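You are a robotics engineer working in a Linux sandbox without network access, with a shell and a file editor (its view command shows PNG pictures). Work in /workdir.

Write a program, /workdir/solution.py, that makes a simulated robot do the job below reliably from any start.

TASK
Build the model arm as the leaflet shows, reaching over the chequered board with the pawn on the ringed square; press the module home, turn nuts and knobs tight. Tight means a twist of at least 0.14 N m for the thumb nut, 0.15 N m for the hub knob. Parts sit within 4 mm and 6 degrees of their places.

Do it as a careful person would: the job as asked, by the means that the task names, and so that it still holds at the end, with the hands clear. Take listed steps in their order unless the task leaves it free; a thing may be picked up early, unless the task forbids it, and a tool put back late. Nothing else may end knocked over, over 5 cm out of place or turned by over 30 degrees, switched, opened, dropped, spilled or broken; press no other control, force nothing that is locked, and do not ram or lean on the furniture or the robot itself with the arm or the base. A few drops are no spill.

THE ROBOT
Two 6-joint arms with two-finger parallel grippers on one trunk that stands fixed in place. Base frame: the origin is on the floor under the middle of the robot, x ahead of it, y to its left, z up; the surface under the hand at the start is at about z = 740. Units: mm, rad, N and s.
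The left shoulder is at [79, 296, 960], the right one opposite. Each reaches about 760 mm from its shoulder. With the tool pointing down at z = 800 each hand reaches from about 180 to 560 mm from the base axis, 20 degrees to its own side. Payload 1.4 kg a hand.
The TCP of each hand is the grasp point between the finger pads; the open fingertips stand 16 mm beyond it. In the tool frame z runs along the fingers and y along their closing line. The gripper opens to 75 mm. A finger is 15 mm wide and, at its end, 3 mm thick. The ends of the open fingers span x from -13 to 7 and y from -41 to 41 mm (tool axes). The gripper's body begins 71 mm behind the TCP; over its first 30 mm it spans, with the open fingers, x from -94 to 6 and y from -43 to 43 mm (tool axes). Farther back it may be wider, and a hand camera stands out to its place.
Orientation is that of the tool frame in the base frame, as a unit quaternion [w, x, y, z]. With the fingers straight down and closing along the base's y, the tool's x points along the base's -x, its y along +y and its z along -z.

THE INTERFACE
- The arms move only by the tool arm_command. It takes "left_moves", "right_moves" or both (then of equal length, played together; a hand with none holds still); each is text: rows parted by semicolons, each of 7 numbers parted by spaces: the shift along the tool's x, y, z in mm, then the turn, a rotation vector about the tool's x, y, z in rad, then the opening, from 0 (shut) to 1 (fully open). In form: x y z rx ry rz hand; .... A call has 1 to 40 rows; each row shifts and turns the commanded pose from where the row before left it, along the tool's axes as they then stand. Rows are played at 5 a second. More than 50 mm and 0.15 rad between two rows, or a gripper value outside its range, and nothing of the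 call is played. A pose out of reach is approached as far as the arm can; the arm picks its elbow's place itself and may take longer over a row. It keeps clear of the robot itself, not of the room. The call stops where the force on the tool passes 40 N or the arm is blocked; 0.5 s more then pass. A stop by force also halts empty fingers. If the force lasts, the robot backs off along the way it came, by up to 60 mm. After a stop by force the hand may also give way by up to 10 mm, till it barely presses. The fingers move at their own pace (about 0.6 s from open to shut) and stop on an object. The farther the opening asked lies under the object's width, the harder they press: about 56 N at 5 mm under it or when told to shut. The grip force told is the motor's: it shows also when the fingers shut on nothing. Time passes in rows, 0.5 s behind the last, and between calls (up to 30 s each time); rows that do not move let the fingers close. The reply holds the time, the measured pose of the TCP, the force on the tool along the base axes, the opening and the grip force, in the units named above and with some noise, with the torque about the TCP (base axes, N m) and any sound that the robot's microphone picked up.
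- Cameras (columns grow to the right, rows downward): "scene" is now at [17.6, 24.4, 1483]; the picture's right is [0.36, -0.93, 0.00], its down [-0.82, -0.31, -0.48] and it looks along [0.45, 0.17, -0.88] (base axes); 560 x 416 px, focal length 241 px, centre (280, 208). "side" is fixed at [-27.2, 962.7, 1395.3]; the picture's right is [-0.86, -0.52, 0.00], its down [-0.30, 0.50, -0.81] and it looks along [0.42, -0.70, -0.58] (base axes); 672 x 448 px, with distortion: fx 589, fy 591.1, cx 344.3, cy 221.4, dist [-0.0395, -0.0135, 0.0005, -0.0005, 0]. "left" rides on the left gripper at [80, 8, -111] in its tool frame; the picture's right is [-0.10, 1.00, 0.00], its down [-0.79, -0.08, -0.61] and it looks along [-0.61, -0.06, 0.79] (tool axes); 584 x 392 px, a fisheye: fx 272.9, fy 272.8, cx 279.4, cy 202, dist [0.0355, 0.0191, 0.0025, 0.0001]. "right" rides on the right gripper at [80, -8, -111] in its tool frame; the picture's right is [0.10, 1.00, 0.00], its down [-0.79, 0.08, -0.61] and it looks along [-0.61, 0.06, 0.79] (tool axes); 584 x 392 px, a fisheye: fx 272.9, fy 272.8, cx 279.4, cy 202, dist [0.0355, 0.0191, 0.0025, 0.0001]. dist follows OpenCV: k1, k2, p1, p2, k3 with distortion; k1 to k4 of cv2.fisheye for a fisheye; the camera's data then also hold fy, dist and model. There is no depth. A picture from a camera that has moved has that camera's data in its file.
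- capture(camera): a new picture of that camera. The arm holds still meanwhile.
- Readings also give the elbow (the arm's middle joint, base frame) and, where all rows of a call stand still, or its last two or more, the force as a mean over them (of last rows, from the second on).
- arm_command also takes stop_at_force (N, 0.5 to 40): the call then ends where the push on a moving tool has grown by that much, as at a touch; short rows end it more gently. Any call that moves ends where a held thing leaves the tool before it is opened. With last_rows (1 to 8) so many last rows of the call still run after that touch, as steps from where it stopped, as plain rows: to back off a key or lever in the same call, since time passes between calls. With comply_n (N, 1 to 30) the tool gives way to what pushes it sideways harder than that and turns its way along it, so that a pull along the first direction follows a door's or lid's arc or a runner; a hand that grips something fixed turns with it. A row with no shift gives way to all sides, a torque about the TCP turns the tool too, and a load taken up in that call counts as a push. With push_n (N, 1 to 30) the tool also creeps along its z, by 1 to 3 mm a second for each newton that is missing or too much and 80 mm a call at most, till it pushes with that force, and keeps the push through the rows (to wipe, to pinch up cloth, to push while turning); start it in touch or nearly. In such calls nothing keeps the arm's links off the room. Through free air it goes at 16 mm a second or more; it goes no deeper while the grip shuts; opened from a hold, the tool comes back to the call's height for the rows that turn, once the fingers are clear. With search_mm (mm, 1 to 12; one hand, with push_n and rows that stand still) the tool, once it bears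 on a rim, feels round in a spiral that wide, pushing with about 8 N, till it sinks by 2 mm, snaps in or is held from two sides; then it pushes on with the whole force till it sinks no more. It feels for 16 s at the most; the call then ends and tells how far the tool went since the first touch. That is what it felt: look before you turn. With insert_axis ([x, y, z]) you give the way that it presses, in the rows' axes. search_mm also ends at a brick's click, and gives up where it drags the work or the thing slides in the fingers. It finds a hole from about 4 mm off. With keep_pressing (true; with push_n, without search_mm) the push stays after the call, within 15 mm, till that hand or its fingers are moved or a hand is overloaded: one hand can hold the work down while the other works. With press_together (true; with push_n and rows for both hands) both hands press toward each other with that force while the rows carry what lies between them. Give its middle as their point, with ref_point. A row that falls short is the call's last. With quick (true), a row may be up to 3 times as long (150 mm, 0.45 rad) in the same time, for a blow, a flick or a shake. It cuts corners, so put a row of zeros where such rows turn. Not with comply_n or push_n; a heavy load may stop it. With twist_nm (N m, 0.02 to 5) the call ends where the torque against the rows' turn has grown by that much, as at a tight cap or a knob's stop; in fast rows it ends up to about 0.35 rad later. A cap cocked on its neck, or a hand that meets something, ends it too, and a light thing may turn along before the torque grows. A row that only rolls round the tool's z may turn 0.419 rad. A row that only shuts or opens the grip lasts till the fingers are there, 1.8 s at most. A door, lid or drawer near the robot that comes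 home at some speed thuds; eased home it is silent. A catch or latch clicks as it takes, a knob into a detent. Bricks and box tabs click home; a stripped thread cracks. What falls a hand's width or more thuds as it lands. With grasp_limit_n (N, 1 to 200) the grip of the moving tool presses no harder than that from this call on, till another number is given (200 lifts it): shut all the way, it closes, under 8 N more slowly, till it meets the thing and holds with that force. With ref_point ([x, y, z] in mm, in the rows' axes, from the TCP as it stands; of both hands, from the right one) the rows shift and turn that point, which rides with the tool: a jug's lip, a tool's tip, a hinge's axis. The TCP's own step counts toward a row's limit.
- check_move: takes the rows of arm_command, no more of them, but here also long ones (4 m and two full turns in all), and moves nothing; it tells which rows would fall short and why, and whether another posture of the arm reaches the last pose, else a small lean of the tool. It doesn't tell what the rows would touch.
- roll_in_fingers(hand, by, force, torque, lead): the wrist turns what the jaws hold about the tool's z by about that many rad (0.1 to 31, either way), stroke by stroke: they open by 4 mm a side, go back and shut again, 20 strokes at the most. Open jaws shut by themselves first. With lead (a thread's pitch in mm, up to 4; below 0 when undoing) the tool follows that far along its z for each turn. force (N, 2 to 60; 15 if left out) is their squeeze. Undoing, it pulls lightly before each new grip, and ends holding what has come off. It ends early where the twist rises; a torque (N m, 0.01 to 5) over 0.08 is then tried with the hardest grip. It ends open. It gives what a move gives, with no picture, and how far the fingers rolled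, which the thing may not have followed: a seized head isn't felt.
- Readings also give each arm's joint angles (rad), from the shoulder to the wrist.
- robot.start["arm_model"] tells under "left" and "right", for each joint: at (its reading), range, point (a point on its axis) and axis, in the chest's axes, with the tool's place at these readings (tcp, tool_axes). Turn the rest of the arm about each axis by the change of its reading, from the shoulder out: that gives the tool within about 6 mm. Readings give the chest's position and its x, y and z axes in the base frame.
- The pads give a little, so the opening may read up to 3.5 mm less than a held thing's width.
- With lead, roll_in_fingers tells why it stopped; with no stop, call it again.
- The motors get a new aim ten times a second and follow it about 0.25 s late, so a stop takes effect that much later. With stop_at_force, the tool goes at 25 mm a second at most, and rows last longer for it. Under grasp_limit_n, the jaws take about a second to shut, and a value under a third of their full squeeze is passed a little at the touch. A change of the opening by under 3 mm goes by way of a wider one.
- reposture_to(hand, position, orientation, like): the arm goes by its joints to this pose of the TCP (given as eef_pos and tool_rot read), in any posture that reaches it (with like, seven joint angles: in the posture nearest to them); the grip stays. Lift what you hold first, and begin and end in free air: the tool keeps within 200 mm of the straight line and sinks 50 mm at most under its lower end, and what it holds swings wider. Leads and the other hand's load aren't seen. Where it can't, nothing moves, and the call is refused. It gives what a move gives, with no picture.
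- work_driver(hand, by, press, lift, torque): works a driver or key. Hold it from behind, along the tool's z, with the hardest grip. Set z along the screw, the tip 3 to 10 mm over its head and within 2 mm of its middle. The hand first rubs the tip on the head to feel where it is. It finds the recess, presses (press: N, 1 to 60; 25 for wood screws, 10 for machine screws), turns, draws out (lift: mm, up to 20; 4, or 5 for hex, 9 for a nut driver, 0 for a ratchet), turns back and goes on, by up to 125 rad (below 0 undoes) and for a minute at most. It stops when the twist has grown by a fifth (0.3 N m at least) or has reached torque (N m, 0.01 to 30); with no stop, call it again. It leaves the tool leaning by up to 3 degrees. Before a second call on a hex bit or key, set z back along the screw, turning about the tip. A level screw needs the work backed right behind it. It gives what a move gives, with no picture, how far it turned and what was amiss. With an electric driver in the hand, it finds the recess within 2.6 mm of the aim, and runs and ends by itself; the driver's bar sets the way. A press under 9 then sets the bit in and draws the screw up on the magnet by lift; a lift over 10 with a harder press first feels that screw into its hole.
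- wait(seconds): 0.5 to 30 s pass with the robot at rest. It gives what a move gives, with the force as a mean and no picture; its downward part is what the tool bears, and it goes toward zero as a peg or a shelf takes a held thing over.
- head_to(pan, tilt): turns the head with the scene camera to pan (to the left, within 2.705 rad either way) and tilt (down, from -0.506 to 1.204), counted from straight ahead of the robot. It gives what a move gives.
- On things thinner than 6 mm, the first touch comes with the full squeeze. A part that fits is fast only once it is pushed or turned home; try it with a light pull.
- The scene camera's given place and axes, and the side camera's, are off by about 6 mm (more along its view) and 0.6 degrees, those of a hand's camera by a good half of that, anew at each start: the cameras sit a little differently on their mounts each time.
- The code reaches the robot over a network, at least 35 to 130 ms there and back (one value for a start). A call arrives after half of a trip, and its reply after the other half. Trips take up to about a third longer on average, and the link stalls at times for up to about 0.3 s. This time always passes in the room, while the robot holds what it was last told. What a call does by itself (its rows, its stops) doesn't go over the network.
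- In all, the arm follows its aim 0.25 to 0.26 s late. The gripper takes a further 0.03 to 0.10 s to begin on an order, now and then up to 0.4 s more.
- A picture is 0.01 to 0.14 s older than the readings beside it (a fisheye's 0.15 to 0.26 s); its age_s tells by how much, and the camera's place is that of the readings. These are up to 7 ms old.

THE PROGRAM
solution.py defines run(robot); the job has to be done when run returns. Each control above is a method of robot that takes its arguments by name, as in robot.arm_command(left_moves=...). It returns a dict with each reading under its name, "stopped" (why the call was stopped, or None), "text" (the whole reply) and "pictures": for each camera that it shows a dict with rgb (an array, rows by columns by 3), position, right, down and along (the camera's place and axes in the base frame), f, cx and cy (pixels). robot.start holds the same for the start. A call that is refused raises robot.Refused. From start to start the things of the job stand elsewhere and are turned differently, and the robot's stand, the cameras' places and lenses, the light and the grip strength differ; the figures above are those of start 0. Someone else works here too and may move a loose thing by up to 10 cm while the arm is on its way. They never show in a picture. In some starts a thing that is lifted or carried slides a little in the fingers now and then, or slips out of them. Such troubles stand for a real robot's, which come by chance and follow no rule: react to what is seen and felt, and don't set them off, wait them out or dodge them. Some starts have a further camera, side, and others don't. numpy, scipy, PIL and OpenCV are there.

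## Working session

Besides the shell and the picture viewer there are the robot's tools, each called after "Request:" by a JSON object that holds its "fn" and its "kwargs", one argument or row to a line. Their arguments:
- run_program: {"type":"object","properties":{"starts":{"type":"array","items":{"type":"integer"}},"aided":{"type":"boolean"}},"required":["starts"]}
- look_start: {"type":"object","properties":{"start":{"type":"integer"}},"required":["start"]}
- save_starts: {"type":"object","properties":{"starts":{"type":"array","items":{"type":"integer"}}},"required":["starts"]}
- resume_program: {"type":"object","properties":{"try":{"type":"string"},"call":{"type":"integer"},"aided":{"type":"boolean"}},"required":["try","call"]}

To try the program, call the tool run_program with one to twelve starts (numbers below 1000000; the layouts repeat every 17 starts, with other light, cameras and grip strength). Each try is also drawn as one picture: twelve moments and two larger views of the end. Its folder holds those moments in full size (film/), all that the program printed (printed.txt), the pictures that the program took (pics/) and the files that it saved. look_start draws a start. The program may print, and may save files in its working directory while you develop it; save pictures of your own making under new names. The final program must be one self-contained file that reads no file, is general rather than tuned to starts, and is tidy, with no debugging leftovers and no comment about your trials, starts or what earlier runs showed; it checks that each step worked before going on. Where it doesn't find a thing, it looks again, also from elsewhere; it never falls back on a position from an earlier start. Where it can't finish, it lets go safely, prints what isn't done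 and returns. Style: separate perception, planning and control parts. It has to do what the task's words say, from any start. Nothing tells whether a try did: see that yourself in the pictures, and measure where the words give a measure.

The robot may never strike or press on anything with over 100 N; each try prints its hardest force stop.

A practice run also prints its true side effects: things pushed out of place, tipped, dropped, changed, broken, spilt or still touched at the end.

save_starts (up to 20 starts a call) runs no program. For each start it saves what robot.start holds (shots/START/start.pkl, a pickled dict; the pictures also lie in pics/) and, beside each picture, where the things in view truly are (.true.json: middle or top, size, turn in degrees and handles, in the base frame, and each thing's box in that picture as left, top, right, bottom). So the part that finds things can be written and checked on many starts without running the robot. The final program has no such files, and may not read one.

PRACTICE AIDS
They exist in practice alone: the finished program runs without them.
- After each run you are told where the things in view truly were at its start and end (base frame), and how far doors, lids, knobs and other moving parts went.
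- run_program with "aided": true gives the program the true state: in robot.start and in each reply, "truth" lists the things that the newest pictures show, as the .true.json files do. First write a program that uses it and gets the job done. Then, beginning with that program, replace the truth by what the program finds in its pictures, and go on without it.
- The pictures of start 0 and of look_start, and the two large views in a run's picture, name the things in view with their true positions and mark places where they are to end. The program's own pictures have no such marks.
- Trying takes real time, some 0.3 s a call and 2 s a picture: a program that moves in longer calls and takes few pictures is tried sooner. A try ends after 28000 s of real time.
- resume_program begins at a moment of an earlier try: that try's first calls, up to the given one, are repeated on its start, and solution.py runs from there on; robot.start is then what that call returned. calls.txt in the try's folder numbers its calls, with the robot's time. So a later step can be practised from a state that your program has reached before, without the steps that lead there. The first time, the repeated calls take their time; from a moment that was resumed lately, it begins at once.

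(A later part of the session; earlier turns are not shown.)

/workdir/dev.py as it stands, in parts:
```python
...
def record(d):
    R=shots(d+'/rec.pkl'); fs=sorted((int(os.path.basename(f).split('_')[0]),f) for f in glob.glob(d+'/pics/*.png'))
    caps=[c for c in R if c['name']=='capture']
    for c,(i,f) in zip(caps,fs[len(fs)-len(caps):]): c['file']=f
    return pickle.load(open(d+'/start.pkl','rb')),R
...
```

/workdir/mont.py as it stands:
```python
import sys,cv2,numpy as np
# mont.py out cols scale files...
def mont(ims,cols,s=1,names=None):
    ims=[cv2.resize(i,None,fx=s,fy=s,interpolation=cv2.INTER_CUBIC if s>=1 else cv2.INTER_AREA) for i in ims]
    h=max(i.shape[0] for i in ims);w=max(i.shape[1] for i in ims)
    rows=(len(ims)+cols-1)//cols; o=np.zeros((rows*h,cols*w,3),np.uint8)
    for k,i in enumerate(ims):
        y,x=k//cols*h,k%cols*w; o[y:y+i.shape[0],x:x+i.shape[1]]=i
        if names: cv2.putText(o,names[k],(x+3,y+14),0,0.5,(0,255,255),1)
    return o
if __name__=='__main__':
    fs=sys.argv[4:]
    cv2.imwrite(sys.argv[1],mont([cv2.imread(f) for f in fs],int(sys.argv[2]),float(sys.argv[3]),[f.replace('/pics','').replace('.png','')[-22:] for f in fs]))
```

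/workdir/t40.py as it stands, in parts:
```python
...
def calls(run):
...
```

```bash
cd /workdir; cat src/i_hands.py; cat src/j_builder.py
```

```text
# =============================================================================
# Control: looking and moving about
# =============================================================================

# Poses of a hand as bearing (degrees, outward), radius, height and lean (degrees).
PARKED = (35, 290, 935, -8)
INNER_LOOKOUTS = ((-38, 420, 930, 8), (-35, 520, 930, 22), (-45, 290, 930, -8), (-5, 290, 930, -8))
OUTER_LOOKOUTS = ((-5, 420, 930, 8), (-10, 520, 930, 22), (25, 520, 930, 22), (30, 420, 930, 8), PARKED)
NUDGE = on_table(3, 1.5)
SHAKE = spread([1.5, 1.5, 1], [2, 2, 3])


class Scout:
    """Moves the hands through free air, one at a time, and finds things with their cameras."""

    def __init__(self, robot):
        self.robot = robot
        self.arms = Arms(robot)
        self.belief = self.arms.belief
        self.world = World(self.belief)
        self.side = None
        self.held = None

    def planner(self, *without):
        return Planner({side: self.belief.reach(side) for side in SIDES}, self.world.all_but(*without))

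    def load(self):
        """The held part's shape in the tool frame."""
        return self.world.shapes[self.held].at(self.belief.poses[self.held]) if self.held else Shape()

    def travel(self, side, goal, opening=None):
        """Takes a hand, with what it holds, to a pose; the other hand makes way first."""
        if self.side not in (None, side):
            self.park()
        self.side = side
        hull = hand_hull(round(max(self.arms.width(side), opening or 0))) + self.load()
        corners = self.planner(self.held).path(side, self.belief.tool(side), goal, hull)
        if corners is None:
            raise Setback("there is no free way")
        if opening is not None:
            self.arms.openings[side] = opening
        self.arms.follow(side, corners, goal)

    def park(self):
        if self.side:
            self.travel(self.side, self.belief.reach(self.side).pose_at(*PARKED))
            self.side = None

    def rise(self, height, **options):
        """Lifts the working hand straight up, leaning it if that is beyond its reach."""
        tool = self.belief.tool(self.side)
        goal = raised(tool, height)
        if self.belief.reach(self.side).margin(goal) < 0:
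            goal = lifted(self.belief.reach(self.side), tool, goal[2, 3], np.inf)
        self.arms.trims[self.side][2] += 3
        self.arms.move(self.side, goal, **options)

    def capture(self, camera):
        return self.robot.capture(camera=camera)["pictures"][camera]

    def look(self, upsets):
        """Takes a picture with the working hand, and fits the baseboard and other things to it.

        `upsets` gives for each thing the covariance of a step that it may have made.
        """
        view, fits = View(self.capture(self.side)), {}
        for thing, upset in {BOARD: NUDGE, **upsets}.items():
            self.world.aim(view, self.side, self.arms.width(self.side))
            fits[thing] = self.world.observe(view, self.side, thing, upset)
        return fits

    def snapshot(self, side, upset=None):
        """A picture with all that it takes to aim it later; the baseboard in it is put to use now."""
        shot = View(self.capture(side)), side, self.arms.width(side), self.belief.postures[side]
        self.world.observe(self.world.aim(*shot), side, BOARD, upset)
        return shot

    def lookout(self, side, place):
        return Reach(self.arms.kinematics[side], np.zeros(6), np.eye(4), np.eye(4)).pose_at(*place)

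    def survey(self):
        """Finds the baseboard and the parts, and learns the arms' errors on the way."""
        arms, world = self.arms, self.world
        for side in SIDES:
            world.mount_camera(side, self.robot.start["pictures"][side], arms.width(side))
        arms.sweep({side: self.lookout(side, PARKED) for side in SIDES})
        self.robot.head_to(pan=0.1, tilt=0.95)
        scene = View(self.capture("scene"))
        board = find_baseboard(scene)
        leaflet = find_leaflet(scene, board)
        world.add(BOARD, BASEBOARD.shape, board, on_table(8, 1.0))
        rounds = [((side,), place) for side in SIDES for place in INNER_LOOKOUTS]
        shots = []
        for sides, place in rounds + [(SIDES, place) for place in OUTER_LOOKOUTS]:
            arms.sweep({side: self.lookout(side, place) for side in sides})
            shots += [self.snapshot(side) for side in sides]
        views = [world.aim(*shot) for shot in shots]
        world.scenery = LEAFLET_SHAPE.at(self.belief.pose(BOARD) @ inverse(board) @ leaflet)
        table_map = TableMap(views, world.all_but())
        world.table = table_map.table
        missing = world.find(views, STEPS)
        world.scenery += table_map.clutter(world.all_but())
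        log('missing', [step.name for step in missing])  #DEV

    def overlook(self, side, point, aside=0.0, back=40.0):
        """Takes a hand high above and somewhat short of a point, if it can get there."""
        reach, obstacles = self.belief.reach(side), self.planner().obstacles
        offset = point - reach.base
        radius = np.clip(norm(offset[:2]) - back, 270, 540)
        bearing = (np.arctan2(offset[1], offset[0]) + aside / radius) / DEG * np.sign(reach.base[1])
        tool = reach.pose_at(bearing, radius, 0, np.interp(radius, (290, 420, 540), (-8, 8, 24)))
        for height in (890, 930, 970, 1010):
            pose = lifted(reach, tool, height, np.inf)
            if reach.margin(pose) > LEAST_MARGIN and obstacles.gap(hand_hull(FULL_OPENING), pose, 25) >= 25:
                self.travel(side, pose, FULL_OPENING)
                return True
        return False

    def seek(self, step, point):
        """Looks for a lost part, first round a point and then all over the table."""
        near = [(side, point, *offsets) for side in sorted(SIDES, key=lambda side: norm(
            point - self.arms.kinematics[side].base))[:1] for offsets in ((70, 20), (0, 120), (-70, 20))]
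        everywhere = [(side, self.lookout(side, place)[:3, 3], 0, 0)
                      for side in SIDES for place in INNER_LOOKOUTS + OUTER_LOOKOUTS]
        shots = []
        for lookouts in (near, everywhere):
            shots += [self.snapshot(side, NUDGE) for side, *place in lookouts if self.overlook(side, *place)]
            if shots and not self.world.find([self.world.aim(*shot) for shot in shots], [step]):
                log('found', step.name, self.belief.pose(step.name)[:3, 3])  #DEV
                return
        raise Setback("the part is nowhere to be seen")
# =============================================================================
# Control: handling the parts
# =============================================================================

FULL_GRIP = 200
SEATED, ALMOST_SEATED = 1.2, 3.0
WIDEST_CIRCLE = 8.6


class Fitter(Scout):
    """Picks parts up, feels them into their seats and turns them tight."""

    def landmarks(self, step):
        return dict.fromkeys(step.landmarks, SHAKE)

    # ----- picking up

    def berth(self, step):
        pose = self.belief.pose(step.name)
        if STAND in self.world.shapes and norm(pose[:2, 3] - self.belief.pose(STAND)[:2, 3]) < 8:
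            return Berth(pose, STAND_DEPTH)
        aside, height = self.world.misfit(step)[:2]
        return Berth(pose, max(step.entry - height, 0) * (aside < 12))

    def pick(self, step, transfer):
        arms, belief, thing, side, grip = self.arms, self.belief, step.name, transfer.side, transfer.grip
        source = self.berth(step)
        rise = headroom(step.kind, grip, Berth(source.pose))
        self.travel(side, raised(source.pose @ transfer.approach, rise), transfer.pick_opening)
        self.confirm(step, source)
        goal = belief.pose(thing) @ transfer.approach
        if norm(goal[:2, 3] - belief.tool(side)[:2, 3]) > 3:
            arms.move(side, raised(goal, rise - 4))
        self.descend(goal, grounded=grip.tip < 3)
        arms.set_opening(side, 0, grasp_limit_n=FULL_GRIP)
        log('  shut', arms.width(side), grip.width, sv(step_between(goal, belief.tool(side))))  #DEV
        if not max(grip.width - 5, 1) < arms.width(side) < grip.width + 3:
            raise Setback("the fingers have missed the part")
        self.attach(step, transfer)
        self.rise(source.depth + HOVER + 4, pace=10)

    def confirm(self, step, source):
        """Looks whether a part is still at its berth, and learns its pose there."""
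        in_stand = source.depth == STAND_DEPTH
        upsets = {STAND: on_table(8, 10)} if in_stand else {}
        fit = self.look({**upsets, step.name: on_table(8, 10)})[step.name]
        if not fit.good:
            self.world.lose(step.name, *upsets)
            raise Setback("the part is not where it was")
        change = step_between(source.pose, self.belief.pose(step.name))
        if norm(change[:3]) > 7 or norm(change[3:]) > 8 * DEG and step.kind.turns != ROUND:
            raise Setback("the part has moved")

    def descend(self, goal, grounded):
        """Lowers the open hand to a pose; `grounded` fingertips go on till they touch."""
        arms, side = self.arms, self.side
        for height in (8, 3.5, 0, 0):
            arms.move(side, raised(goal, height - 2.5 * (grounded and not height)), pace=10)
            offset = step_between(goal, self.belief.tool(side))
            log('  descend', sv(offset), arms.lift_force(side))  #DEV
            if offset[2] < (0.3 if grounded else 1.5):
                return
        if offset[2] > 2.5:
            raise Setback("the fingers have landed on something")

    def attach(self, step, transfer):
        """Notes that a part now rides in a hand, squared and centred by the jaws."""
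        belief, thing, side, grip = self.belief, step.name, transfer.side, transfer.grip
        tool = belief.tool(side)
        pose = belief.pose(thing) @ transfer.approach @ inverse(transfer.grasp)
        middle = transform(pose, (grip.x, grip.y, grip.tip + 3))
        across = pose[:3, :3] @ transfer.grasp[:3, 1]
        flat = grip.across != "any" and step.kind.turns != ROUND
        twist = np.cross(across, tool[:3, 1])
        pose = turned(pose, twist if flat else twist * (1, 1, 0), middle)
        pose = shifted(pose, -tool[:3, 1] * ((middle - tool[:3, 3]) @ tool[:3, 1]))
        belief.put(thing, pose, spread(0.01, 0.01), side, side)
        axes = np.c_[np.cross(tool[:3, 1], UP), tool[:3, 1], UP]
        rough = 3 if grip.swing or grip.roll else 1
        belief.loosen([thing], rough ** 2 * spread([1.0, 0.4, 0.7], [0.7, 1.0, 0.7 if flat else 2], axes), middle)
        self.held = thing

    # ----- putting in place

    def carry(self, pose, **options):
        """Takes the held part straight to a pose."""
        self.arms.move(self.side, self.tool_for(pose), **options)

    def tool_for(self, pose):
        return pose @ inverse(self.belief.poses[self.held])

    def offset_from(self, seat):
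        return step_between(seat, self.belief.pose(self.held))

    def look_at_load(self, landmarks):
        tool = self.belief.tool(self.side)
        lever = step_carrier(self.belief.pose(self.held)[:3, 3] - transform(tool, (0, 0, 10)))
        slip = lever @ spread([3, 0.4, 3], [2, 8, 3], tool) @ lever.T
        fit = self.look({**landmarks, self.held: slip})[self.held]
        if not fit.good and fit.samples > 40:
            raise Setback("the part is not seen in the fingers")

    def set_down(self, step, pose, opening):
        """Puts the held part on the table."""
        self.travel(self.side, self.tool_for(raised(pose, HOVER + 4)))
        self.carry(raised(pose, 4))
        self.carry(raised(pose, -4), pace=4, free=False)
        log('  set down', sv(self.offset_from(pose)))  #DEV
        pose = self.belief.pose(step.name)
        self.release(step, opening, level_pose(*pose[:2, 3], TABLE_Z, yaw_of(pose)), on_table(2, 3), None)

    def release(self, step, opening, pose, doubt, base, depth=0.0):
        """Lets go of the held part, which then has this pose, and lifts the hand clear of it."""
        tips = transform(self.belief.tool(self.side), (0, 0, FINGERTIP))[2] - 5
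        self.arms.relax(self.side)
        self.belief.put(step.name, pose, doubt, base)
        self.held = None
        self.arms.set_opening(self.side, opening)
        self.rise(pose[2, 3] + max(step.kind.shape.height, depth) + HOVER - tips, rest=1)

    def insert(self, step, transfer):
        """Brings the held part over its seat and feels it in."""
        belief, world, side = self.belief, self.world, self.side
        pitch = 2 * np.pi / step.kind.turns
        turn = level_pose(yaw=pitch * round(yaw_of(inverse(world.seat(step)) @ transfer.target.pose) / pitch))
        for _ in range(3):
            self.travel(side, self.vantage(step, world.seat(step) @ turn))
            self.look_at_load(self.landmarks(step))
            check(self, step.name)  #DEV
            seat = world.seat(step) @ turn
            self.line_up(seat @ level_pose(z=step.entry))
            if self.feel_in(step, seat @ level_pose(z=step.thread), step.entry - step.thread):
                break
            self.arms.relax(side)
            self.rise(step.entry + HOVER - self.offset_from(seat)[2], pace=8)
            belief.loosen([self.held], spread(0.3, 0.7))
            world.jostle(step.base)
        else:
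            raise Setback("the part does not go in")
        if step.press:
            self.press(step, seat)
        self.release(step, transfer.release_opening, world.seat(step) @ level_pose(z=step.thread),
                     spread([0.7, 0.7, 0.5 + step.thread], [1, 1, 2.5]), step.base, step.entry)
        world.jostle(step.name)

    def vantage(self, step, seat):
        """A tool pose that has the held part over its seat and the seat's rim or pins in view."""
        side = self.side
        marks = self.world.all_but(step.name).edges[:, :3]
        local = transform(inverse(seat), marks)
        marks = marks[(np.abs(local[:, 2] - step.entry) < 3) & (norm(local[:, :2]) < step.kind.shape.radius + 3)]
        width = round(self.arms.width(side))
        return self.planner(step.name).vantage(
            side, self.tool_for(raised(seat, step.entry + HOVER)), hand_hull(width) + self.load(),
            hand_shape(width) + self.load(), self.belief.poses[CAMERAS[side]], marks)

    def line_up(self, mouth):
        """Lowers the held part, correcting as it goes, till it is about to touch."""
        for height in (7, 4, 2, 1.5, 1):
            self.carry(mouth @ level_pose(z=height))
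            offset = self.offset_from(mouth)
            log('  line', sv(offset))  #DEV
            check(self, self.held, False)  #DEV
            if offset[2] < 4 and norm(offset[:2]) < 0.8 or offset[2] < 0.8:
                break

    def feel_in(self, step, seat, entry):
        """Lowers the held part, and rubs it round in widening circles where it sticks."""
        height, radius = self.offset_from(seat)[2], 0.0
        for _ in range(36):
            way = min(7 if height > entry - 1 else 12, height + 3.5)
            if radius:
                self.circle(step.kind, seat @ level_pose(z=height - 1), radius,
                            1.0 if height > entry - 2.5 else 2.0)
            else:
                self.carry(seat @ level_pose(z=height - way), pace=4, free=False)
            sunk, height = height - self.offset_from(seat)[2], self.offset_from(seat)[2]
            log('  feel r%.1f' % radius, sv(self.offset_from(seat)), self.arms.lift_force(self.side))  #DEV
            check(self, self.held, False)  #DEV
            sinking = sunk > (2 if radius else 0.6 * way)
            if height < SEATED or height < ALMOST_SEATED and not sinking and (radius > 2 or not entry):
                return True
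            radius = 0.0 if sinking or not entry else max(radius + 1, 1.5)
            if radius > WIDEST_CIRCLE:
                break
        return False

    def circle(self, kind, pose, radius, force):
        """Takes the command once round the held part's pose, pressing and turning to and fro."""
        side = self.side
        centre = stepped(self.arms.command_for(side, self.tool_for(pose)),
                         force * self.arms.sag(side, pose[:3, 3]))
        pivot = centre[:3, 3] + pose[:3, 3] - self.tool_for(pose)[:3, 3]
        twist = min(0.45 * radius / kind.shape.radius, 10 * DEG) * (kind.turns != ROUND)
        self.arms.play({side: [shifted(turned(centre, UP * twist * np.sin(1.37 * angle), pivot),
                                       radius * np.array([np.cos(angle), np.sin(angle), 0]))
                               for angle in 5.6 * radius + 0.8 * np.arange(7)]})

    def press(self, step, seat):
        """Presses the held part home."""
        arms, side = self.arms, self.side
        for force in (step.press / 2, step.press):
            arms.glide(side, stepped(arms.reading(side), force * arms.sag(side, seat[:3, 3])), 6)
            log('  press', force, sv(self.offset_from(seat)), arms.reply[side + '_force'])  #DEV

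    def screw(self, step):
        arms, belief = self.arms, self.belief
        grip = Grip(0, 0, "y", step.kind.grips[0].width, 5.5)
        side, first, angle = self.planner(step.name).stroke(grip, self.world.seat(step))
        if not angle:
            raise Setback("there is no room to turn it")
        lean = np.arccos(-first[2, 2])
        log(' stroke', side, angle / DEG, lean / DEG)  #DEV
        grasp, opening = inverse(self.world.seat(step)) @ first, grip.width + 2 * STROKE_GAP
        self.travel(side, raised(first, 26), opening)
        height, tight, limit = step.thread, 0, 12
        row = min(OPT.get('row', 0.3), 16 / (44 + 200 * np.sin(lean)))
        for stroke in range(int(2 * np.pi * 10 / angle)):
            if stroke % 4 == 0 or tight:
                if self.look({**self.landmarks(step), step.name: spread([0.5, 0.5, 3], 2)})[step.name].good:
                    height = np.clip(self.world.misfit(step)[1], 0, step.thread + 2)
                log('  misfit', self.world.misfit(step) / (1, 1, DEG, DEG))  #DEV
                seat = self.world.seat(step)
            tools = [seat @ level_pose(z=height, yaw=-share * angle) @ grasp
                     for share in (0, *eased(int(angle / row) + 1))]
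            if stroke == 0:
                arms.move(side, raised(tools[0], 15))
                self.descend(tools[0], False)
            arms.set_opening(side, 0, grasp_limit_n=limit)
            width = arms.width(side)
            try:
                arms.play({side: [arms.command_for(side, tool) for tool in tools[1:]]}, quick=True)
            except Setback:
                pass
            twist = arms.reply[side + '_torque'][2]
            log('  turned', stroke, limit, width, arms.width(side), arms.reply[side + '_grip_force'], sv(step_between(tools[-1], belief.tool(side))), arms.reply[side + '_force'], twist)  #DEV
            check(self, step.base)  #DEV
            height = max(height - THREAD_PITCH * angle / (2 * np.pi), 0)
            belief.loosen([step.name], spread([0.1, 0.1, 0.5], 0.1))
            self.world.jostle(step.base)
            arms.set_opening(side, opening)
            if twist > 0.16:
                tight += 1
                limit += OPT.get('more', 2)
                if tight == 4:
                    break
            arms.play({side: [arms.command_for(side, tool) for tool in tools[-2::-1]]}, quick=True)
            log('  back', sv(step_between(tools[0], belief.tool(side))), sv(arms.trims[side]))  #DEV
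            arms.retrim(side, 0.4)
        self.rise(26, rest=1)


# =============================================================================
# Control: the job
# =============================================================================

ATTEMPTS = 5
TOLERANCE = np.array([3.0, 2.5, 4.5 * DEG, 5.5 * DEG])


class Builder(Fitter):
    """Takes the leaflet's steps in their order, and takes each up again till it has worked."""

    def place(self, step):
        world, thing = self.world, step.name
        for _ in range(3):
            route = self.planner(thing).route(step.kind, self.berth(step), Berth(world.seat(step), step.entry),
                                              world.table)
            if not route:
                break
            log('==', thing, [(t.side, round(t.cost, 1), tuple(round(x, 2) if isinstance(x, float) else x for x in vars(t.grip).values()), round(np.arcsin(-t.grasp[2, 0]) / DEG)) for t in route])  #DEV
            self.pick(step, route[0])
            if len(route) == 1:
                return self.insert(step, route[0])
            self.set_down(step, route[0].target.pose, route[0].release_opening)
        raise Setback("no hand can take it to its place")

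    def is_in_place(self, step, height):
        """Looks whether a part sits at this height over its seat."""
        fit = self.look({**self.landmarks(step), step.name: spread([2, 2, 4], [4, 4, 5])})[step.name]
        misfit = self.world.misfit(step) - (0, height, 0, 0)
        log(' misfit', fit.good, misfit / (1, 1, DEG, DEG))  #DEV
        check(self, step.name)  #DEV
        return (np.abs(misfit) < TOLERANCE * OPT.get('tol', 1.6)).all()

    def recover(self, step):
        """Leaves the working hand empty and clear after a setback."""
        arms, side = self.arms, self.side
        if self.held and arms.width(side) < 1.5:
            self.world.lose(self.held)
            self.held = None
        if self.held:
            width = round(arms.width(side))
            spot = self.planner(self.held).resting_place(step.kind, side, inverse(self.belief.poses[self.held]),
                                                         width, self.world.table)
            if spot is None:
                raise Setback("there is no room to put it down")
            self.set_down(step, spot.pose, min(width + 12, FULL_OPENING))
        elif side:
            if not arms.openings[side]:
                arms.set_opening(side, min(arms.width(side) + 12, FULL_OPENING))
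            self.rise(25)

    def mount(self, step):
        world, thing = self.world, step.name
        placed, trouble = False, None
        for _ in range(ATTEMPTS):
            try:
                if trouble:
                    self.recover(step)
                if thing not in world.shapes:
                    self.seek(step, world.last_seen.get(thing, self.belief.pose(BOARD)[:3, 3]))
                if not placed:
                    self.place(step)
                    placed = self.is_in_place(step, step.thread)
                    if not placed:
                        raise Setback("it does not sit right")
                if step.thread:
                    self.screw(step)
                    self.is_in_place(step, 0)
                world.mounted.append(thing)
                return
            except Setback as setback:
                trouble = setback
                log('SETBACK', thing, setback)  #DEV
        raise trouble
```

```bash
cd /workdir; cat dev.py; cat lg.py; cat fake.py
```

```text
import glob,pickle,os,sys,time,json
os.environ.setdefault('OPENBLAS_NUM_THREADS','1')
for _f in sorted(glob.glob('/workdir/src/*.py')): exec(compile(open(_f).read(),_f,'exec'))
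from mont import mont
np.set_printoptions(suppress=True,precision=2,linewidth=170)
def shots(f):
    o=[];h=open(f,'rb')
    while True:
        try:o.append(pickle.load(h))
        except Exception: return o
def overlay(view,shapes,others=None,size=500,pad=12,gamma=0.7,box_=None):
    others=others or Shape()
    px=[view.visible_edges(s,others)[1] for s in shapes]; a=np.concatenate(px)
    if len(a)==0: a=np.array([[0,0],[583,391.]])
    c=(a.min(0)+a.max(0))/2; h=(a.max(0)-a.min(0)).max()/2+pad
    if box_ is not None: c,h=np.array(box_[:2],float),box_[2]
    s=size/(2*h); M=np.array([[s,0,size/2-s*c[0]],[0,s,size/2-s*c[1]]])
    im=cv2.warpAffine(view.image,M,(size,size),flags=cv2.INTER_CUBIC)
    im=np.ascontiguousarray((255*(im.clip(0,255)/255)**gamma).astype(np.uint8)[...,::-1])
    for p,col in zip(px,[(0,255,0),(255,0,255),(255,255,0),(0,0,255)]*9):
        for u in p@M[:,:2].T+M[:,2]: cv2.circle(im,tuple(np.rint(u*16).astype(int)),12,col,-1,cv2.LINE_AA,4)
    return im
def sv(step): return np.r_[step[:3],step[3:]/DEG].round(2)
def record(d):
    R=shots(d+'/rec.pkl'); fs=sorted((int(os.path.basename(f).split('_')[0]),f) for f in glob.glob(d+'/pics/*.png'))
    caps=[c for c in R if c['name']=='capture']
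    for c,(i,f) in zip(caps,fs[len(fs)-len(caps):]): c['file']=f
    return pickle.load(open(d+'/start.pkl','rb')),R
def picture(d,c):
    (k,p),=c['reply']['pictures'].items(); return k,dict(p,rgb=cv2.imread(c['file'])[...,::-1])

_LOG={}
def log(*a):
    a=[str(x).replace('np.float64','') if isinstance(x,list) else x for x in a]
    if 'f' in _LOG:
        R=_LOG['R']; print('%d t%.0f'%(R.n,R.last['t']),*[np.round(x,2) if isinstance(x,float) else ('['+' '.join('%.1f'%y for y in x)+']') if isinstance(x,np.ndarray) and x.ndim==1 else x for x in a],file=_LOG['f'],flush=True)
def note_fit(view,thing,fit):
    if 'g' in _LOG: pickle.dump((_LOG['R'].n,thing,view.pose,fit.pose,fit.support,view.hand.solids),_LOG['g']); _LOG['g'].flush()
def start_log(robot):
    from rec import Rec
    R=Rec(robot); _LOG.update(R=R,f=open('log.txt','w'),g=open('fits.pkl','wb'),h=open('errs.pkl','wb')); R.log=log; return R

OPT={}
TRUE_NAME={BOARD:'chequered baseboard','pawn':'model pawn','battery':'battery pack','shoulder horn':'servo horn','elbow horn':'servo horn','first counterweight':'counterweight','second counterweight':'counterweight'}
def truth_of(b,thing):
    T=[t for t in b.robot.truth if t['name']==TRUE_NAME.get(thing,thing)]
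    m=transform(b.belief.pose(thing),b.world.shapes[thing].middle)
    return min(T,key=lambda t:norm(m-t['centre'])) if T else None
def check(b,thing,show=True):
    """Logs belief minus truth, both relative to the baseboard."""
    if 'f' not in _LOG or not getattr(b.robot,'truth',None) or thing not in b.world.shapes: return
    t,tb=truth_of(b,thing),truth_of(b,BOARD)
    if not t or not tb: return
    if thing==BOARD: return log('   truth board',tb['centre'],tb['yaw'],tb['tilt'])
    B=b.belief.pose(BOARD); TB=level_pose(*tb['centre'][:2],740,tb['yaw']*DEG)
    P=TB@inverse(B)@b.belief.pose(thing); m=transform(P,b.world.shapes[thing].middle); k=[s for s in STEPS if s.name==thing][0].kind
    e=np.r_[m-t['centre'],wrap(yaw_of(P)/DEG-t['yaw'],360/k.turns)*(k.turns!=ROUND)]
    ray=unit(transform(b.belief.pose(thing),b.world.shapes[thing].middle)-b.belief.pose(CAMERAS[b.side])[:3,3])
    pickle.dump((b.robot.n,thing,b.held==thing,e,ray,t,tb),_LOG['h']); _LOG['h'].flush()
    if show: log('   truth',thing,'err',e,'in board',transform(inverse(TB),t['centre']),'yaw',wrap(t['yaw']-tb['yaw'],360),'tilt',t['tilt'],'board',tb['centre'][:2],tb['yaw'])
def save_state(b,i):
    r=b.robot; b.robot=b.arms.robot=None
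    pickle.dump((i,b.__dict__),open('state_%d.pkl'%r.n,'wb')); b.robot=b.arms.robot=r; log('STATE',r.n,i)
def load_state(f,R):
    i,d=pickle.load(open(f,'rb')); b=Builder.__new__(Builder); b.__dict__.update(d); b.robot=b.arms.robot=R
    SH={s.name:s.kind.shape for s in STEPS}|{BOARD:BASEBOARD.shape,STAND:STAND_SHAPE}
    b.world.shapes={k:SH[k] for k in b.world.shapes}; return i,b
import sys,re
run,a=sys.argv[1],sys.argv[2]; pat=sys.argv[3] if len(sys.argv)>3 else '.'
L=open('runs/%s/log.txt'%run.replace(':','_start')).read().split('\n')
if '-' in a: lo,hi=map(int,a.split('-'))
else:
    S={int(l.split()[4]):int(l.split()[0]) for l in L if ' STATE ' in l}; lo=S[int(a)]; hi=S.get(int(a)+1,10**6)
for l in L:
    w=l.split()
    if w and w[0].isdigit() and lo<=int(w[0])<=hi and re.search(pat,l): print(re.sub(r' +',' ',' '.join(w[:1]+w[2:])).replace('-0.0','0').replace('.0 ',' ').replace('.0]',']').replace('0.','.').replace('1.','1.')[:170] if 0 else re.sub(r'(?<![\d])0\.(?=\d)','.',re.sub(r'\.0(?=[ \],]|$)','',' '.join(w[:1]+w[2:])))[:170])
"""A kinematic stand-in that replays survey pictures, to catch coding slips."""
from dev import *
import dev
class Fake:
    Refused=RuntimeError
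    def __init__(s,n):
        s.d='runs/006_start%d'%n; s.start,s.R=record(s.d); s.r=dict(s.start); s.K={k:Kinematics(s.start['arm_model'][k],make_pose(s.start['chest position'])) for k in SIDES}
        s.C={k:quaternion_pose(s.r[k+'_eef_pos'],s.r[k+'_tool_rot']) for k in SIDES}; s.w=0; s.pics=0; s.calls=0
    def head_to(s,**k): return s.r
    def capture(s,camera): s.pics+=1; return {'pictures':{camera:picture(s.d,s.R[2])[1] if camera=='scene' else s.start['pictures'][camera]}}
    def arm_command(s,**kw):
        r=dict(s.r,stopped=None,text='click',pictures={}); s.calls+=1
        for k in SIDES:
            if k+'_moves' in kw:
                rows=[np.array(x.split(),float) for x in kw[k+'_moves'].split(';')]; assert len(rows)<=40
                for x in rows:
                    assert norm(x[:3])<=50 and norm(x[3:6])<=.15*(1+2*('quick' in kw)) and 0<=x[6]<=1; s.C[k]=s.C[k]@make_pose(x[:3],rotation(x[3:6])); q=s.K[k].joints(s.C[k])
                    if not ((q>s.K[k].limits[:,0]-[0,0,.11,0,0,0])&(q<s.K[k].limits[:,1])).all(): print('LIMIT',q)
                r[k+'_eef_pos']=s.C[k][:3,3]; r[k+'_joint angles']=np.insert(q,2,0); r[k+'_gripper_width']=max(x[6]*75,s.w); r[k+'_torque']=[0,0,.3]
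        r['t']+=len(rows)*.2+.6; s.r=r; return r
if __name__=='__main__':
  for n in map(int,sys.argv[1:]):
    f=Fake(n); b=Builder(f); t0=time.time(); w=b.world
    for s in SIDES: w.mount_camera(s,f.start['pictures'][s],75)
    b.arms.sweep({s:b.lookout(s,PARKED) for s in SIDES})
    B,L,F,cl,w.table=pickle.load(open('v/found%d.pkl'%n,'rb')); w.add(BOARD,BASEBOARD.shape,B,on_table(1,1)); w.scenery=LEAFLET_SHAPE.at(L)+Shape(cl); dev.find_parts=lambda *a:[(getattr(dev,k),P) for k,P in F]; dev.TableMap=lambda *a:0; w.find([],STEPS)
    dev.locate=lambda v,s,p,c,*a,**k:Fit(p,c*.5,.9,1000,0); dev.log=lambda *a:print(*a) if a[0] in('SETBACK',' stroke') else 0
    def pick(step,t,p=b.pick): f.w=t.grip.width-1; p(step,t)
    b.pick=pick
    for st in STEPS:
        try: b.mount(st)
        except Setback as e: print(n,st.name,e); break
    print(n,'t',f.r['t'],f.pics,f.calls,'cpu',time.time()-t0); dev.locate=locate
```

```bash
cd /workdir; cat rec.py; cat t40.py; cat solution.py; python lg.py 014:3 9 | head -60
```

```text
"""Development only: records every call and reply."""
import pickle,time
class Rec:
    def __init__(s,robot):
        s._r=robot; s.start=robot.start; s.Refused=robot.Refused; s.tag=''; s._f=open('rec.pkl','wb'); s.n=0; s.last=robot.start
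        pickle.dump(robot.start,open('start.pkl','wb'))
    def __getattr__(s,name):
        def call(**kw):
            r=getattr(s._r,name)(**kw); s.n+=1
            if 't' in r: s.last=r
            s.truth=r.get('truth')
            if name!='capture':
                x=[l for l in r['text'].split('\n') if not l.startswith(('stops so far','t:','left_','right_','left joints','right joints','chest','head pan'))]
                if x and 'log' in s.__dict__: s.log('  TEXT',' | '.join(x)[:400])
            q=dict(r); q['pictures']={k:{a:b for a,b in p.items() if a!='rgb'} for k,p in r.get('pictures',{}).items()}
            pickle.dump(dict(n=s.n,name=name,kw=kw,tag=s.tag,reply=q),s._f); s._f.flush()
            return r
        return call
from dev import *
def calls(run):
    start,RR=record('runs/'+run); K={s:Kinematics(start['arm_model'][s],make_pose(start['chest position'],orthonormal(np.transpose(start['chest axes'])))) for s in SIDES}
    J=lambda r,s:np.array(r[s+'_joint angles'])[MOVING_JOINTS]
    rd=lambda r,s:make_pose(r[s+'_eef_pos'],K[s].forward(J(r,s))[:3,:3])
    C={s:rd(start,s) for s in SIDES}; last=start; out=[]
    tags={}
    for l in open('runs/%s/log.txt'%run):
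        w=l.split()
        if len(w)>2 and w[0].isdigit(): tags.setdefault(int(w[0]),w[2]+(w[3] if w[2]=='feel' else ''))
    for c in RR:
        if c['name']!='arm_command': continue
        r=c['reply']
        for s in SIDES:
            if s+'_moves' not in c['kw']: continue
            P=[C[s]]
            for row in c['kw'][s+'_moves'].split(';'):
                x=np.array(row.split(),float); P.append(P[-1]@make_pose(x[:3],rotation(x[3:6])))
            C[s]=P[-1]; bad=bool(r['stopped'] or 'approached as far' in r['text'])
            if bad: C[s]=rd(r,s)
            out.append(dict(n=c['n'],s=s,Q=K[s].joints(np.array(P)),q0=K[s].joints(rd(last,s)),q=K[s].joints(rd(r,s)),j=J(r,s),tag=tags.get(c['n'],''),bad=bad,F=np.r_[r[s+'_force'],r[s+'_torque']],JL=K[s].jacobian_and_load(J(r,s))[:2],P=P,R=rd(r,s),t=r['t']))
        last=r
    return out
if __name__=='__main__':
    D={n:calls('014_start%d'%n) for n in (1,3,6,7,11)}; pickle.dump(D,open('v/calls.pkl','wb'))
import sys; sys.path.insert(0,'/workdir')
from dev import *
def run(robot):
    R=start_log(robot); O=31/75; o=np.array(R.start['left_eef_pos'])
    def go(rows,q=0,**k):
        t=R.last['t']; r=R.arm_command(left_moves=';'.join('0 0 0 0 0 %f %f'%x for x in rows),**k)
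        if q: log('%.3f'%r['left_joint angles'][6],r['left_gripper_width'],'T',r['left_torque'][2],r['left_eef_pos']-o,[(t['yaw']) for t in r['truth'] if 'cheq' in t['name']])
        return r
    q0=R.start['left_joint angles'][6]
    def back():
        a=abs(R.last['left_joint angles'][6]-q0); n=int(a/.4)+1; go([(0,O)]); go([(-a/n,O)]*n)
    for i in range(8):
        go([(0,0)],grasp_limit_n=15); r=go([(.4,0)]*6,1,twist_nm=.08); back()
        if r['stopped'] and i>2: break
    for k in range(3):
        go([(0,0)],1,grasp_limit_n=200)
        for i in range(10): r=go([(.1,0)]*2,1)
        back()
393 see baseboard .85/.85 n338 s1 [-.3 -.1 -.2 0 -0 -.1]
393 see clamp bar .56/.71 n59 s3 [-.1 .2 .2 -.2 .2 -.2] [-.8 -.1 .2 -2.9 .8 -.5]
393 UPSET clamp bar
393 see shoulder servo .66/.67 n157 s1 [.3 .3 -.1 .1 0 -.1]
393 see shoulder horn .61/.62 n155 s8 [-.2 .2 0 -.6 -1.1 -7]
393 misfit True [.2 -0 1 6.7]
393 truth shoulder horn err [0 -.5 .2 -6.5] in board [-90.8 47.4 71] yaw -90 tilt 0 board [425, 174] -91
393 STATE 393 9
393 == upper arm [('left', (.5), (45, 0, 'y', 31, 1.2, (.5), 0, .0), 0)]
395 see baseboard .70/.70 n341 s4 [1.7 -.4 -.5 -0 .1 .1]
395 see upper arm .76/.76 n327 s2 [.2 .3 .8 .1 .1 .1]
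396 descend [.8 -1.1 10.5 0 -.1 -.1] .8
397 descend [.8 -.7 4.2 0 -.1 0] -.2
398 descend [1.3 .7 -.7 .1 -.2 .1] .4
399 shut 30.2 31 [1.2 .6 -1.6 0 -.1 0]
402 see baseboard .80/.80 n384 s5 [1.3 0 .1 -.1 -.2 -.1]
402 see clamp bar .59/.64 n32 s0 [.1 -.2 .4 -.3 -.6 -.2] [-.1 -.1 -.2 -2.1 .3 -1.2]
402 see shoulder servo .64/.64 n90 s0 [.1 -0 -.1 -0 .1 -0]
402 see shoulder horn .56/.61 n105 s1 [-0 -.2 .2 -.1 .1 .5] [-.3 -.3 .6 -1.1 1.8 2.8]
402 see upper arm .85/.85 n165 s1 [.1 .8 .5 .2 .4 0]
402 truth upper arm err [.1 -0 1 -.2] in board [-62.4 22.9 132] yaw -6 tilt 1 board [425, 174] -91
403 line [-2.6 .2 7.8 -.2 .3 -.2]
404 line [1.1 -1.1 5.3 -.2 -.3 -.3]
405 line [.5 -.6 3.2 -.2 -.4 -.1]
406 feel r0 [-.1 .4 16.6 .2 .1 .1] -.2
407 feel r0 [0 -.4 6.6 .1 .1 -0] .8
408 feel r0 [-.2 -.3 2.9 .2 -.1 .2] .5
409 feel r1.5 [-.2 .6 1.1 .2 .1 .2] 2.5
413 see baseboard .79/.80 n550 s0 [-.2 -.1 .2 -0 -0 0]
413 see clamp bar .82/.83 n55 s4 [1.2 0 -.3 -.2 -.4 .1]
413 see shoulder servo .49/.71 n24 s0 [-.1 .1 -.2 -.1 -0 -0] [.9 .3 .5 -1.4 -.7 .7]
413 UPSET shoulder servo
413 see shoulder horn .67/.71 n26 s3 [-1.1 -.3 -.4 -.2 .3 -1.4] [-1.1 -1 -.4 -0 -.3 -.1]
413 see upper arm .70/.70 n396 s2 [-.2 -.4 .5 1.4 -.6 1.2]
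413 misfit True [1.8 -.1 2.6 1.5]
413 truth upper arm err [-0 -.5 .9 0] in board [-55.8 44 95] yaw -5 tilt 2 board [425, 174] -91
413 STATE 413 10
413 == shoulder knob [('left', (1.6), (0, 0, 'y', 25, 4, 0, 0, .0), 39)]
```

```bash
cd /workdir; cat fin.py; python fin.py 014 | head -50; for s in 0 1 2 3 4 6 7 8 9 10 11 12; do tail -n 2 runs/014_start$s/printed.txt | cut -c1-250; done
```

```text
import sys,re,glob
from dev import *
for i,st in enumerate(STEPS):
    o=[]
    for r in sys.argv[1:]:
      for d in sorted(glob.glob('runs/%s_start*'%r),key=lambda s:int(s.split('start')[1])):
        T=open(d+'/log.txt').read(); m=re.search(r'STATE \d+ %d\n(.*?)(STATE|\Z)'%i,T,re.S)
        if not m: continue
        t=m.group(1).split(' misfit ')[0]; F=re.findall(r'feel r([\d.]+) \[(\S+) (\S+) (\S+)',t)
        if F: o.append('%s:%d/%.0f/%.1f'%(d.split('start')[1],len(F),np.hypot(float(F[-1][1]),float(F[-1][2])),float(F[-1][3])))
    print('%-10s'%st.name[-10:],' '.join(o))
pawn       0:1/1/-2.7 1:1/2/-0.3 2:1/1/-0.5 3:1/2/-0.0 4:1/1/-0.1 6:1/2/0.1 7:1/1/1.2 8:1/0/0.1 9:1/1/-1.3 10:1/1/-2.0 11:1/0/-0.1 12:1/1/0.2
battery    0:2/0/-0.0 1:4/1/1.1 2:2/0/0.9 3:1/1/1.1 4:5/0/0.9 6:1/0/0.6 7:4/0/2.2 8:10/1/0.6 9:4/0/0.5 10:7/1/1.1 11:23/0/1.7 12:2/1/1.1
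iver board 0:2/1/0.1 1:1/1/1.2 2:1/1/0.7 3:2/0/-0.5 4:2/0/0.5 6:2/0/-0.5 7:1/0/0.2 8:2/1/0.3 9:3/1/0.0 10:2/0/-0.3 11:1/1/0.0 12:2/1/0.0
module     0:5/1/1.6 1:15/1/2.2 2:4/2/2.5 3:4/1/2.9 4:5/0/2.7 6:5/1/2.7 7:3/1/2.8 8:4/1/2.8 9:6/2/2.7 10:12/1/1.4 11:3/0/2.8 12:3/1/2.1
lder servo 0:3/1/1.2 1:3/1/0.1 2:3/0/0.6 3:3/1/0.3 4:3/1/0.1 6:3/0/0.6 7:3/1/0.5 8:7/0/1.8 9:3/0/-0.3 10:3/1/1.1 11:3/0/0.7 12:3/1/0.3
clamp bar  0:31/19/-0.0 1:4/1/0.9 2:17/19/2.5 3:8/3/1.3 4:5/2/1.0 6:24/1/0.8 7:6/1/1.8 8:204/19/1.0 9:7/3/0.3 10:12/19/1.6 11:127/2/1.1 12:18/20/2.4
 thumb nut 1:1/1/0.9 2:2/0/1.1 3:3/1/0.9 4:1/0/1.0 6:4/1/-0.9 7:2/0/0.7 8:38/1/0.6 9:5/2/-4.2 10:2/2/0.1 11:2/0/0.7
 thumb nut 1:2/1/-0.1 2:3/1/1.2 3:2/0/0.1 4:40/0/0.4 6:4/0/0.9 7:2/0/-0.1 8:2/0/0.7 9:1/5/-1.5 10:3/0/-0.7
ulder horn 1:4/0/0.8 2:3/1/1.1 3:14/2/0.8 4:5/2/0.0 6:42/0/0.6 7:6/0/1.0 8:6/0/1.7 9:3/1/1.1 10:4/0/1.1
upper arm  1:5/1/1.0 2:3/1/1.1 3:4/1/1.1 4:112/9/7.5 6:3/0/0.7 7:5/1/1.0 8:5/0/2.7 9:14/0/-4.0 10:5/1/1.2
ulder knob 1:5/2/0.3 2:10/1/1.1 3:12/3/1.9 6:16/0/1.2 7:9/1/0.7 8:13/1/1.1 10:8/0/1.0
nterweight 1:7/1/1.8 2:5/1/0.8 3:15/1/1.0 6:5/1/0.7 7:10/1/1.3 8:42/0/1.2 10:4/1/1.0
nterweight 1:5/1/2.1 2:4/2/0.9 3:4/1/1.1 6:5/0/1.8 7:6/1/1.5 8:5/0/2.1 10:3/0/1.1
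lbow servo 1:3/0/0.4 2:5/2/0.4 3:4/1/0.9 6:14/1/0.1 7:7/1/-0.6 8:3/2/-1.4 10:3/2/-3.3
elbow horn 1:5/1/0.2 2:18/5/0.7 3:16/1/1.6 6:5/1/0.9 7:6/1/1.4 8:12/2/0.4 10:7/6/2.1
forearm    1:4/2/1.1 2:3/0/-0.4 3:3/1/0.8 6:5/1/0.7 7:3/1/0.0 8:4/1/1.1 10:3/1/-0.4
elbow knob 2:1/1/0.8 3:5/3/1.0 6:3/1/1.1 7:2/2/1.2 8:7/1/0.9 10:1/1/-0.0
el gripper 2:62/3/-0.2 3:7/1/-0.3 6:10/1/0.2 8:39/23/32.7 10:8/1/0.4
nger servo 3:2/1/0.5 6:1/1/-2.2 10:3/3/1.1
push rod   3:4/1/1.9
0:44 1:26 2:28 3:39 4:31 5:92 6 FAIL the fingers have landed on something
0:44 1:57 2:29 3:77 4:38 5:29 6:229 7:213 8:28 9:36 10:219 11:74 12:31 13:40 14:66 15:71 16 FAIL the part is not seen in the fingers
0:41 1:32 2:34 3:34 4:59 5:60 6:363 7:323 8:34 9:64 10:429 11:70 12:70 13:38 14:79 15:32 16:564 17 FAIL the part is nowhere to be seen
0:46 1:26 2:29 3:33 4:27 5:38 6:207 7:336 8:55 9:33 10:538 11:69 12:114 13:78 14:60 15:35 16:264 17:48 18:40 19:149
0:77 1:34 2:24 3:36 4:27 5:30 6:243 7:411 8:30 9 FAIL there is no room to put it down
0:48 1:32 2:29 3:38 4:34 5:78 6:230 7:327 8:110 9:30 10:443 11:29 12:66 13:56 14:35 15:76 16:254 17:40 18:26 19 FAIL there is no free way
0:45 1:37 2:27 3:34 4:30 5:33 6:237 7:316 8:32 9:34 10:459 11:39 12:70 13:37 14:40 15:67 16 FAIL the fingers have landed on something
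0:40 1:50 2:26 3:35 4:39 5:616 6:656 7:342 8:33 9:36 10:456 11:179 12:64 13:34 14:46 15:33 16:561 17 FAIL the part is nowhere to be seen
0:40 1:31 2:33 3:39 4:32 5:32 6:626 7:319 8:29 9 FAIL the part is nowhere to be seen
0:45 1:48 2:26 3:60 4:28 5:46 6:281 7:344 8:31 9:38 10:2272 11:33 12:130 13:34 14:36 15:30 16:251 17:40 18:30 19 FAIL there is no free way
0:45 1:78 2:41 3:38 4:30 5:386 6:294 7 FAIL the part is nowhere to be seen
0:48 1:25 2:23 3:65 4:26 5:57 6 FAIL the fingers have landed on something
```

```bash
cd /workdir; cat > t48.py <<'E'
from t40 import *
import sys
run,lo,hi=sys.argv[1],int(sys.argv[2]),int(sys.argv[3])
st=record('runs/'+run)[0]; print(np.array(st['arm_model']['left']['range']).T)
for c in calls(run):
    if lo<=c['n']<=hi: print(c['n'],c['s'][0],c['tag'][:8],'q',c['j'],'lag',c['Q'][-1]-c['q'],'pos',c['R'][:3,3].round(),'F',c['F'][:3].round())
E
python t48.py 014_start9 160 185; python lg.py 014:9 155-185 '==|stroke|TEXT|SETB|truth'
```

```text
[[-2.58 -1.54  0.    0.03 -1.54  0.03 -2.06]
 [ 3.02  2.06  0.    3.05  1.54  3.11  2.06]]
160 l  q [-0.06  1.2   0.69  1.14  1.58 -1.8 ] lag [-0.    0.    0.02 -0.01 -0.   -0.  ] pos [609. 376. 795.] F [2. 1. 1.]
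162 l  q [-0.06  1.26  0.64  1.14  1.58 -1.8 ] lag [-0.01  0.01 -0.02  0.02 -0.01 -0.  ] pos [614. 378. 783.] F [-11.  -1.   0.]
163 l descend q [-0.07  1.28  0.61  1.15  1.58 -1.81] lag [-0.   -0.    0.01 -0.   -0.    0.  ] pos [615. 381. 780.] F [-5. -1.  0.]
164 l descend q [-0.07  1.29  0.62  1.14  1.58 -1.81] lag [-0.   -0.02  0.03 -0.02 -0.    0.  ] pos [611. 380. 768.] F [ 1.  0. -0.]
165 l shut q [-0.07  1.29  0.63  1.14  1.58 -1.81] lag [-0.   -0.02  0.04 -0.03 -0.    0.  ] pos [611. 380. 768.] F [-0. -0.  0.]
166 l  q [-0.07  1.27  0.56  1.2   1.58 -1.81] lag [-0.    0.    0.03 -0.   -0.    0.  ] pos [618. 381. 798.] F [-10.  -1.  -1.]
167 l  q [0.24 1.09 0.7  1.27 1.58 1.89] lag [ 0.   -0.01  0.01 -0.01 -0.    0.  ] pos [574. 133. 848.] F [ 3. -1. -1.]
169 l line q [0.26 1.11 0.64 1.29 1.58 1.92] lag [ 0.   -0.01  0.02 -0.01  0.01  0.01] pos [580. 119. 855.] F [-10.   3.  -2.]
170 l line q [0.27 1.11 0.67 1.27 1.59 1.93] lag [-0.   -0.01  0.01 -0.01  0.01  0.  ] pos [576. 119. 846.] F [-9.  3. -2.]
171 l line q [0.27 1.11 0.66 1.27 1.59 1.93] lag [-0.   -0.01  0.03 -0.02  0.   -0.  ] pos [580. 120. 850.] F [-2. -0. -0.]
172 l line q [0.26 1.1  0.69 1.25 1.59 1.93] lag [-0.   -0.01  0.01 -0.    0.   -0.  ] pos [578. 121. 846.] F [ 6. -2.  0.]
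173 l feelr0.0 q [0.26 1.11 0.69 1.25 1.59 1.92] lag [-0.   -0.01  0.03 -0.03  0.   -0.  ] pos [578. 121. 844.] F [-0.  1.  5.]
174 l feelr1.5 q [0.26 1.12 0.66 1.26 1.59 1.92] lag [-0.   -0.01  0.03 -0.02  0.01 -0.  ] pos [580. 122. 844.] F [-4.  0.  2.]
175 l feelr2.5 q [0.26 1.13 0.64 1.27 1.59 1.92] lag [-0.    0.    0.01 -0.01  0.01  0.  ] pos [580. 121. 845.] F [-4.  0. -0.]
176 l feelr3.5 q [0.26 1.14 0.63 1.27 1.6  1.92] lag [-0.   -0.    0.01  0.01  0.   -0.  ] pos [584. 120. 843.] F [-8.  2. -2.]
177 l feelr0.0 q [0.26 1.12 0.7  1.24 1.59 1.92] lag [-0.   -0.02  0.03 -0.03  0.   -0.  ] pos [577. 123. 834.] F [ 8. -2.  2.]
178 l  q [0.26 1.12 0.68 1.24 1.59 1.92] lag [ 0.   -0.    0.02 -0.01  0.   -0.  ] pos [580. 123. 838.] F [10. -2.  2.]
179 l  q [0.26 1.12 0.69 1.24 1.59 1.92] lag [ 0.   -0.01  0.03 -0.01  0.    0.  ] pos [579. 124. 834.] F [ 4. -1.  1.]
180 l  q [0.26 1.12 0.52 1.21 1.59 1.92] lag [-0.    0.02 -0.01  0.18  0.   -0.  ] pos [621. 114. 890.] F [-12.   3.  -4.]
182 l TEXT q [0.26 1.17 0.56 1.2  1.6  1.91] lag [ 0.08   nan   nan   nan  0.26 -0.62] pos [610. 115. 851.] F [-7.  2. -0.]
183 l TEXT q [0.26 0.99 0.81 1.09 1.61 1.9 ] lag [-0.   -0.01  0.02 -0.04  0.   -0.  ] pos [599. 122. 874.] F [ 8. -3.  1.]
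184 l TEXT q [0.35 1.15 0.49 1.21 1.85 1.29] lag [-0.    0.04 -0.05  0.1  -0.   -0.  ] pos [595. 110. 873.] F [ 0.  2. -0.]
159 truth clamp bar err [.5 .4 .3 .2] in board [-89.4 47.1 59] yaw -180 tilt 0 board [493, 36] -88
159 == first thumb nut [('left', (.1), (0, 0, 'y', 21, 5, 0, 0, .0), 0)]
181 stroke left 100 15.97
182 TEXT stops so far: 1, the hardest at 40 N | stopped in row 2 (left hand): the force on the tool passed its limit at 40 N (the readings are from after the stop); the c
182 SETBACK first thumb nut stopped in row 2 (left hand): the force on the tool passed its limit at 40 N (the readings are from after the stop); the commanded pose is now
183 TEXT stops so far: 1, the hardest at 40 N
183 stroke left 100 15.97
184 TEXT stops so far: 1, the hardest at 40 N
```

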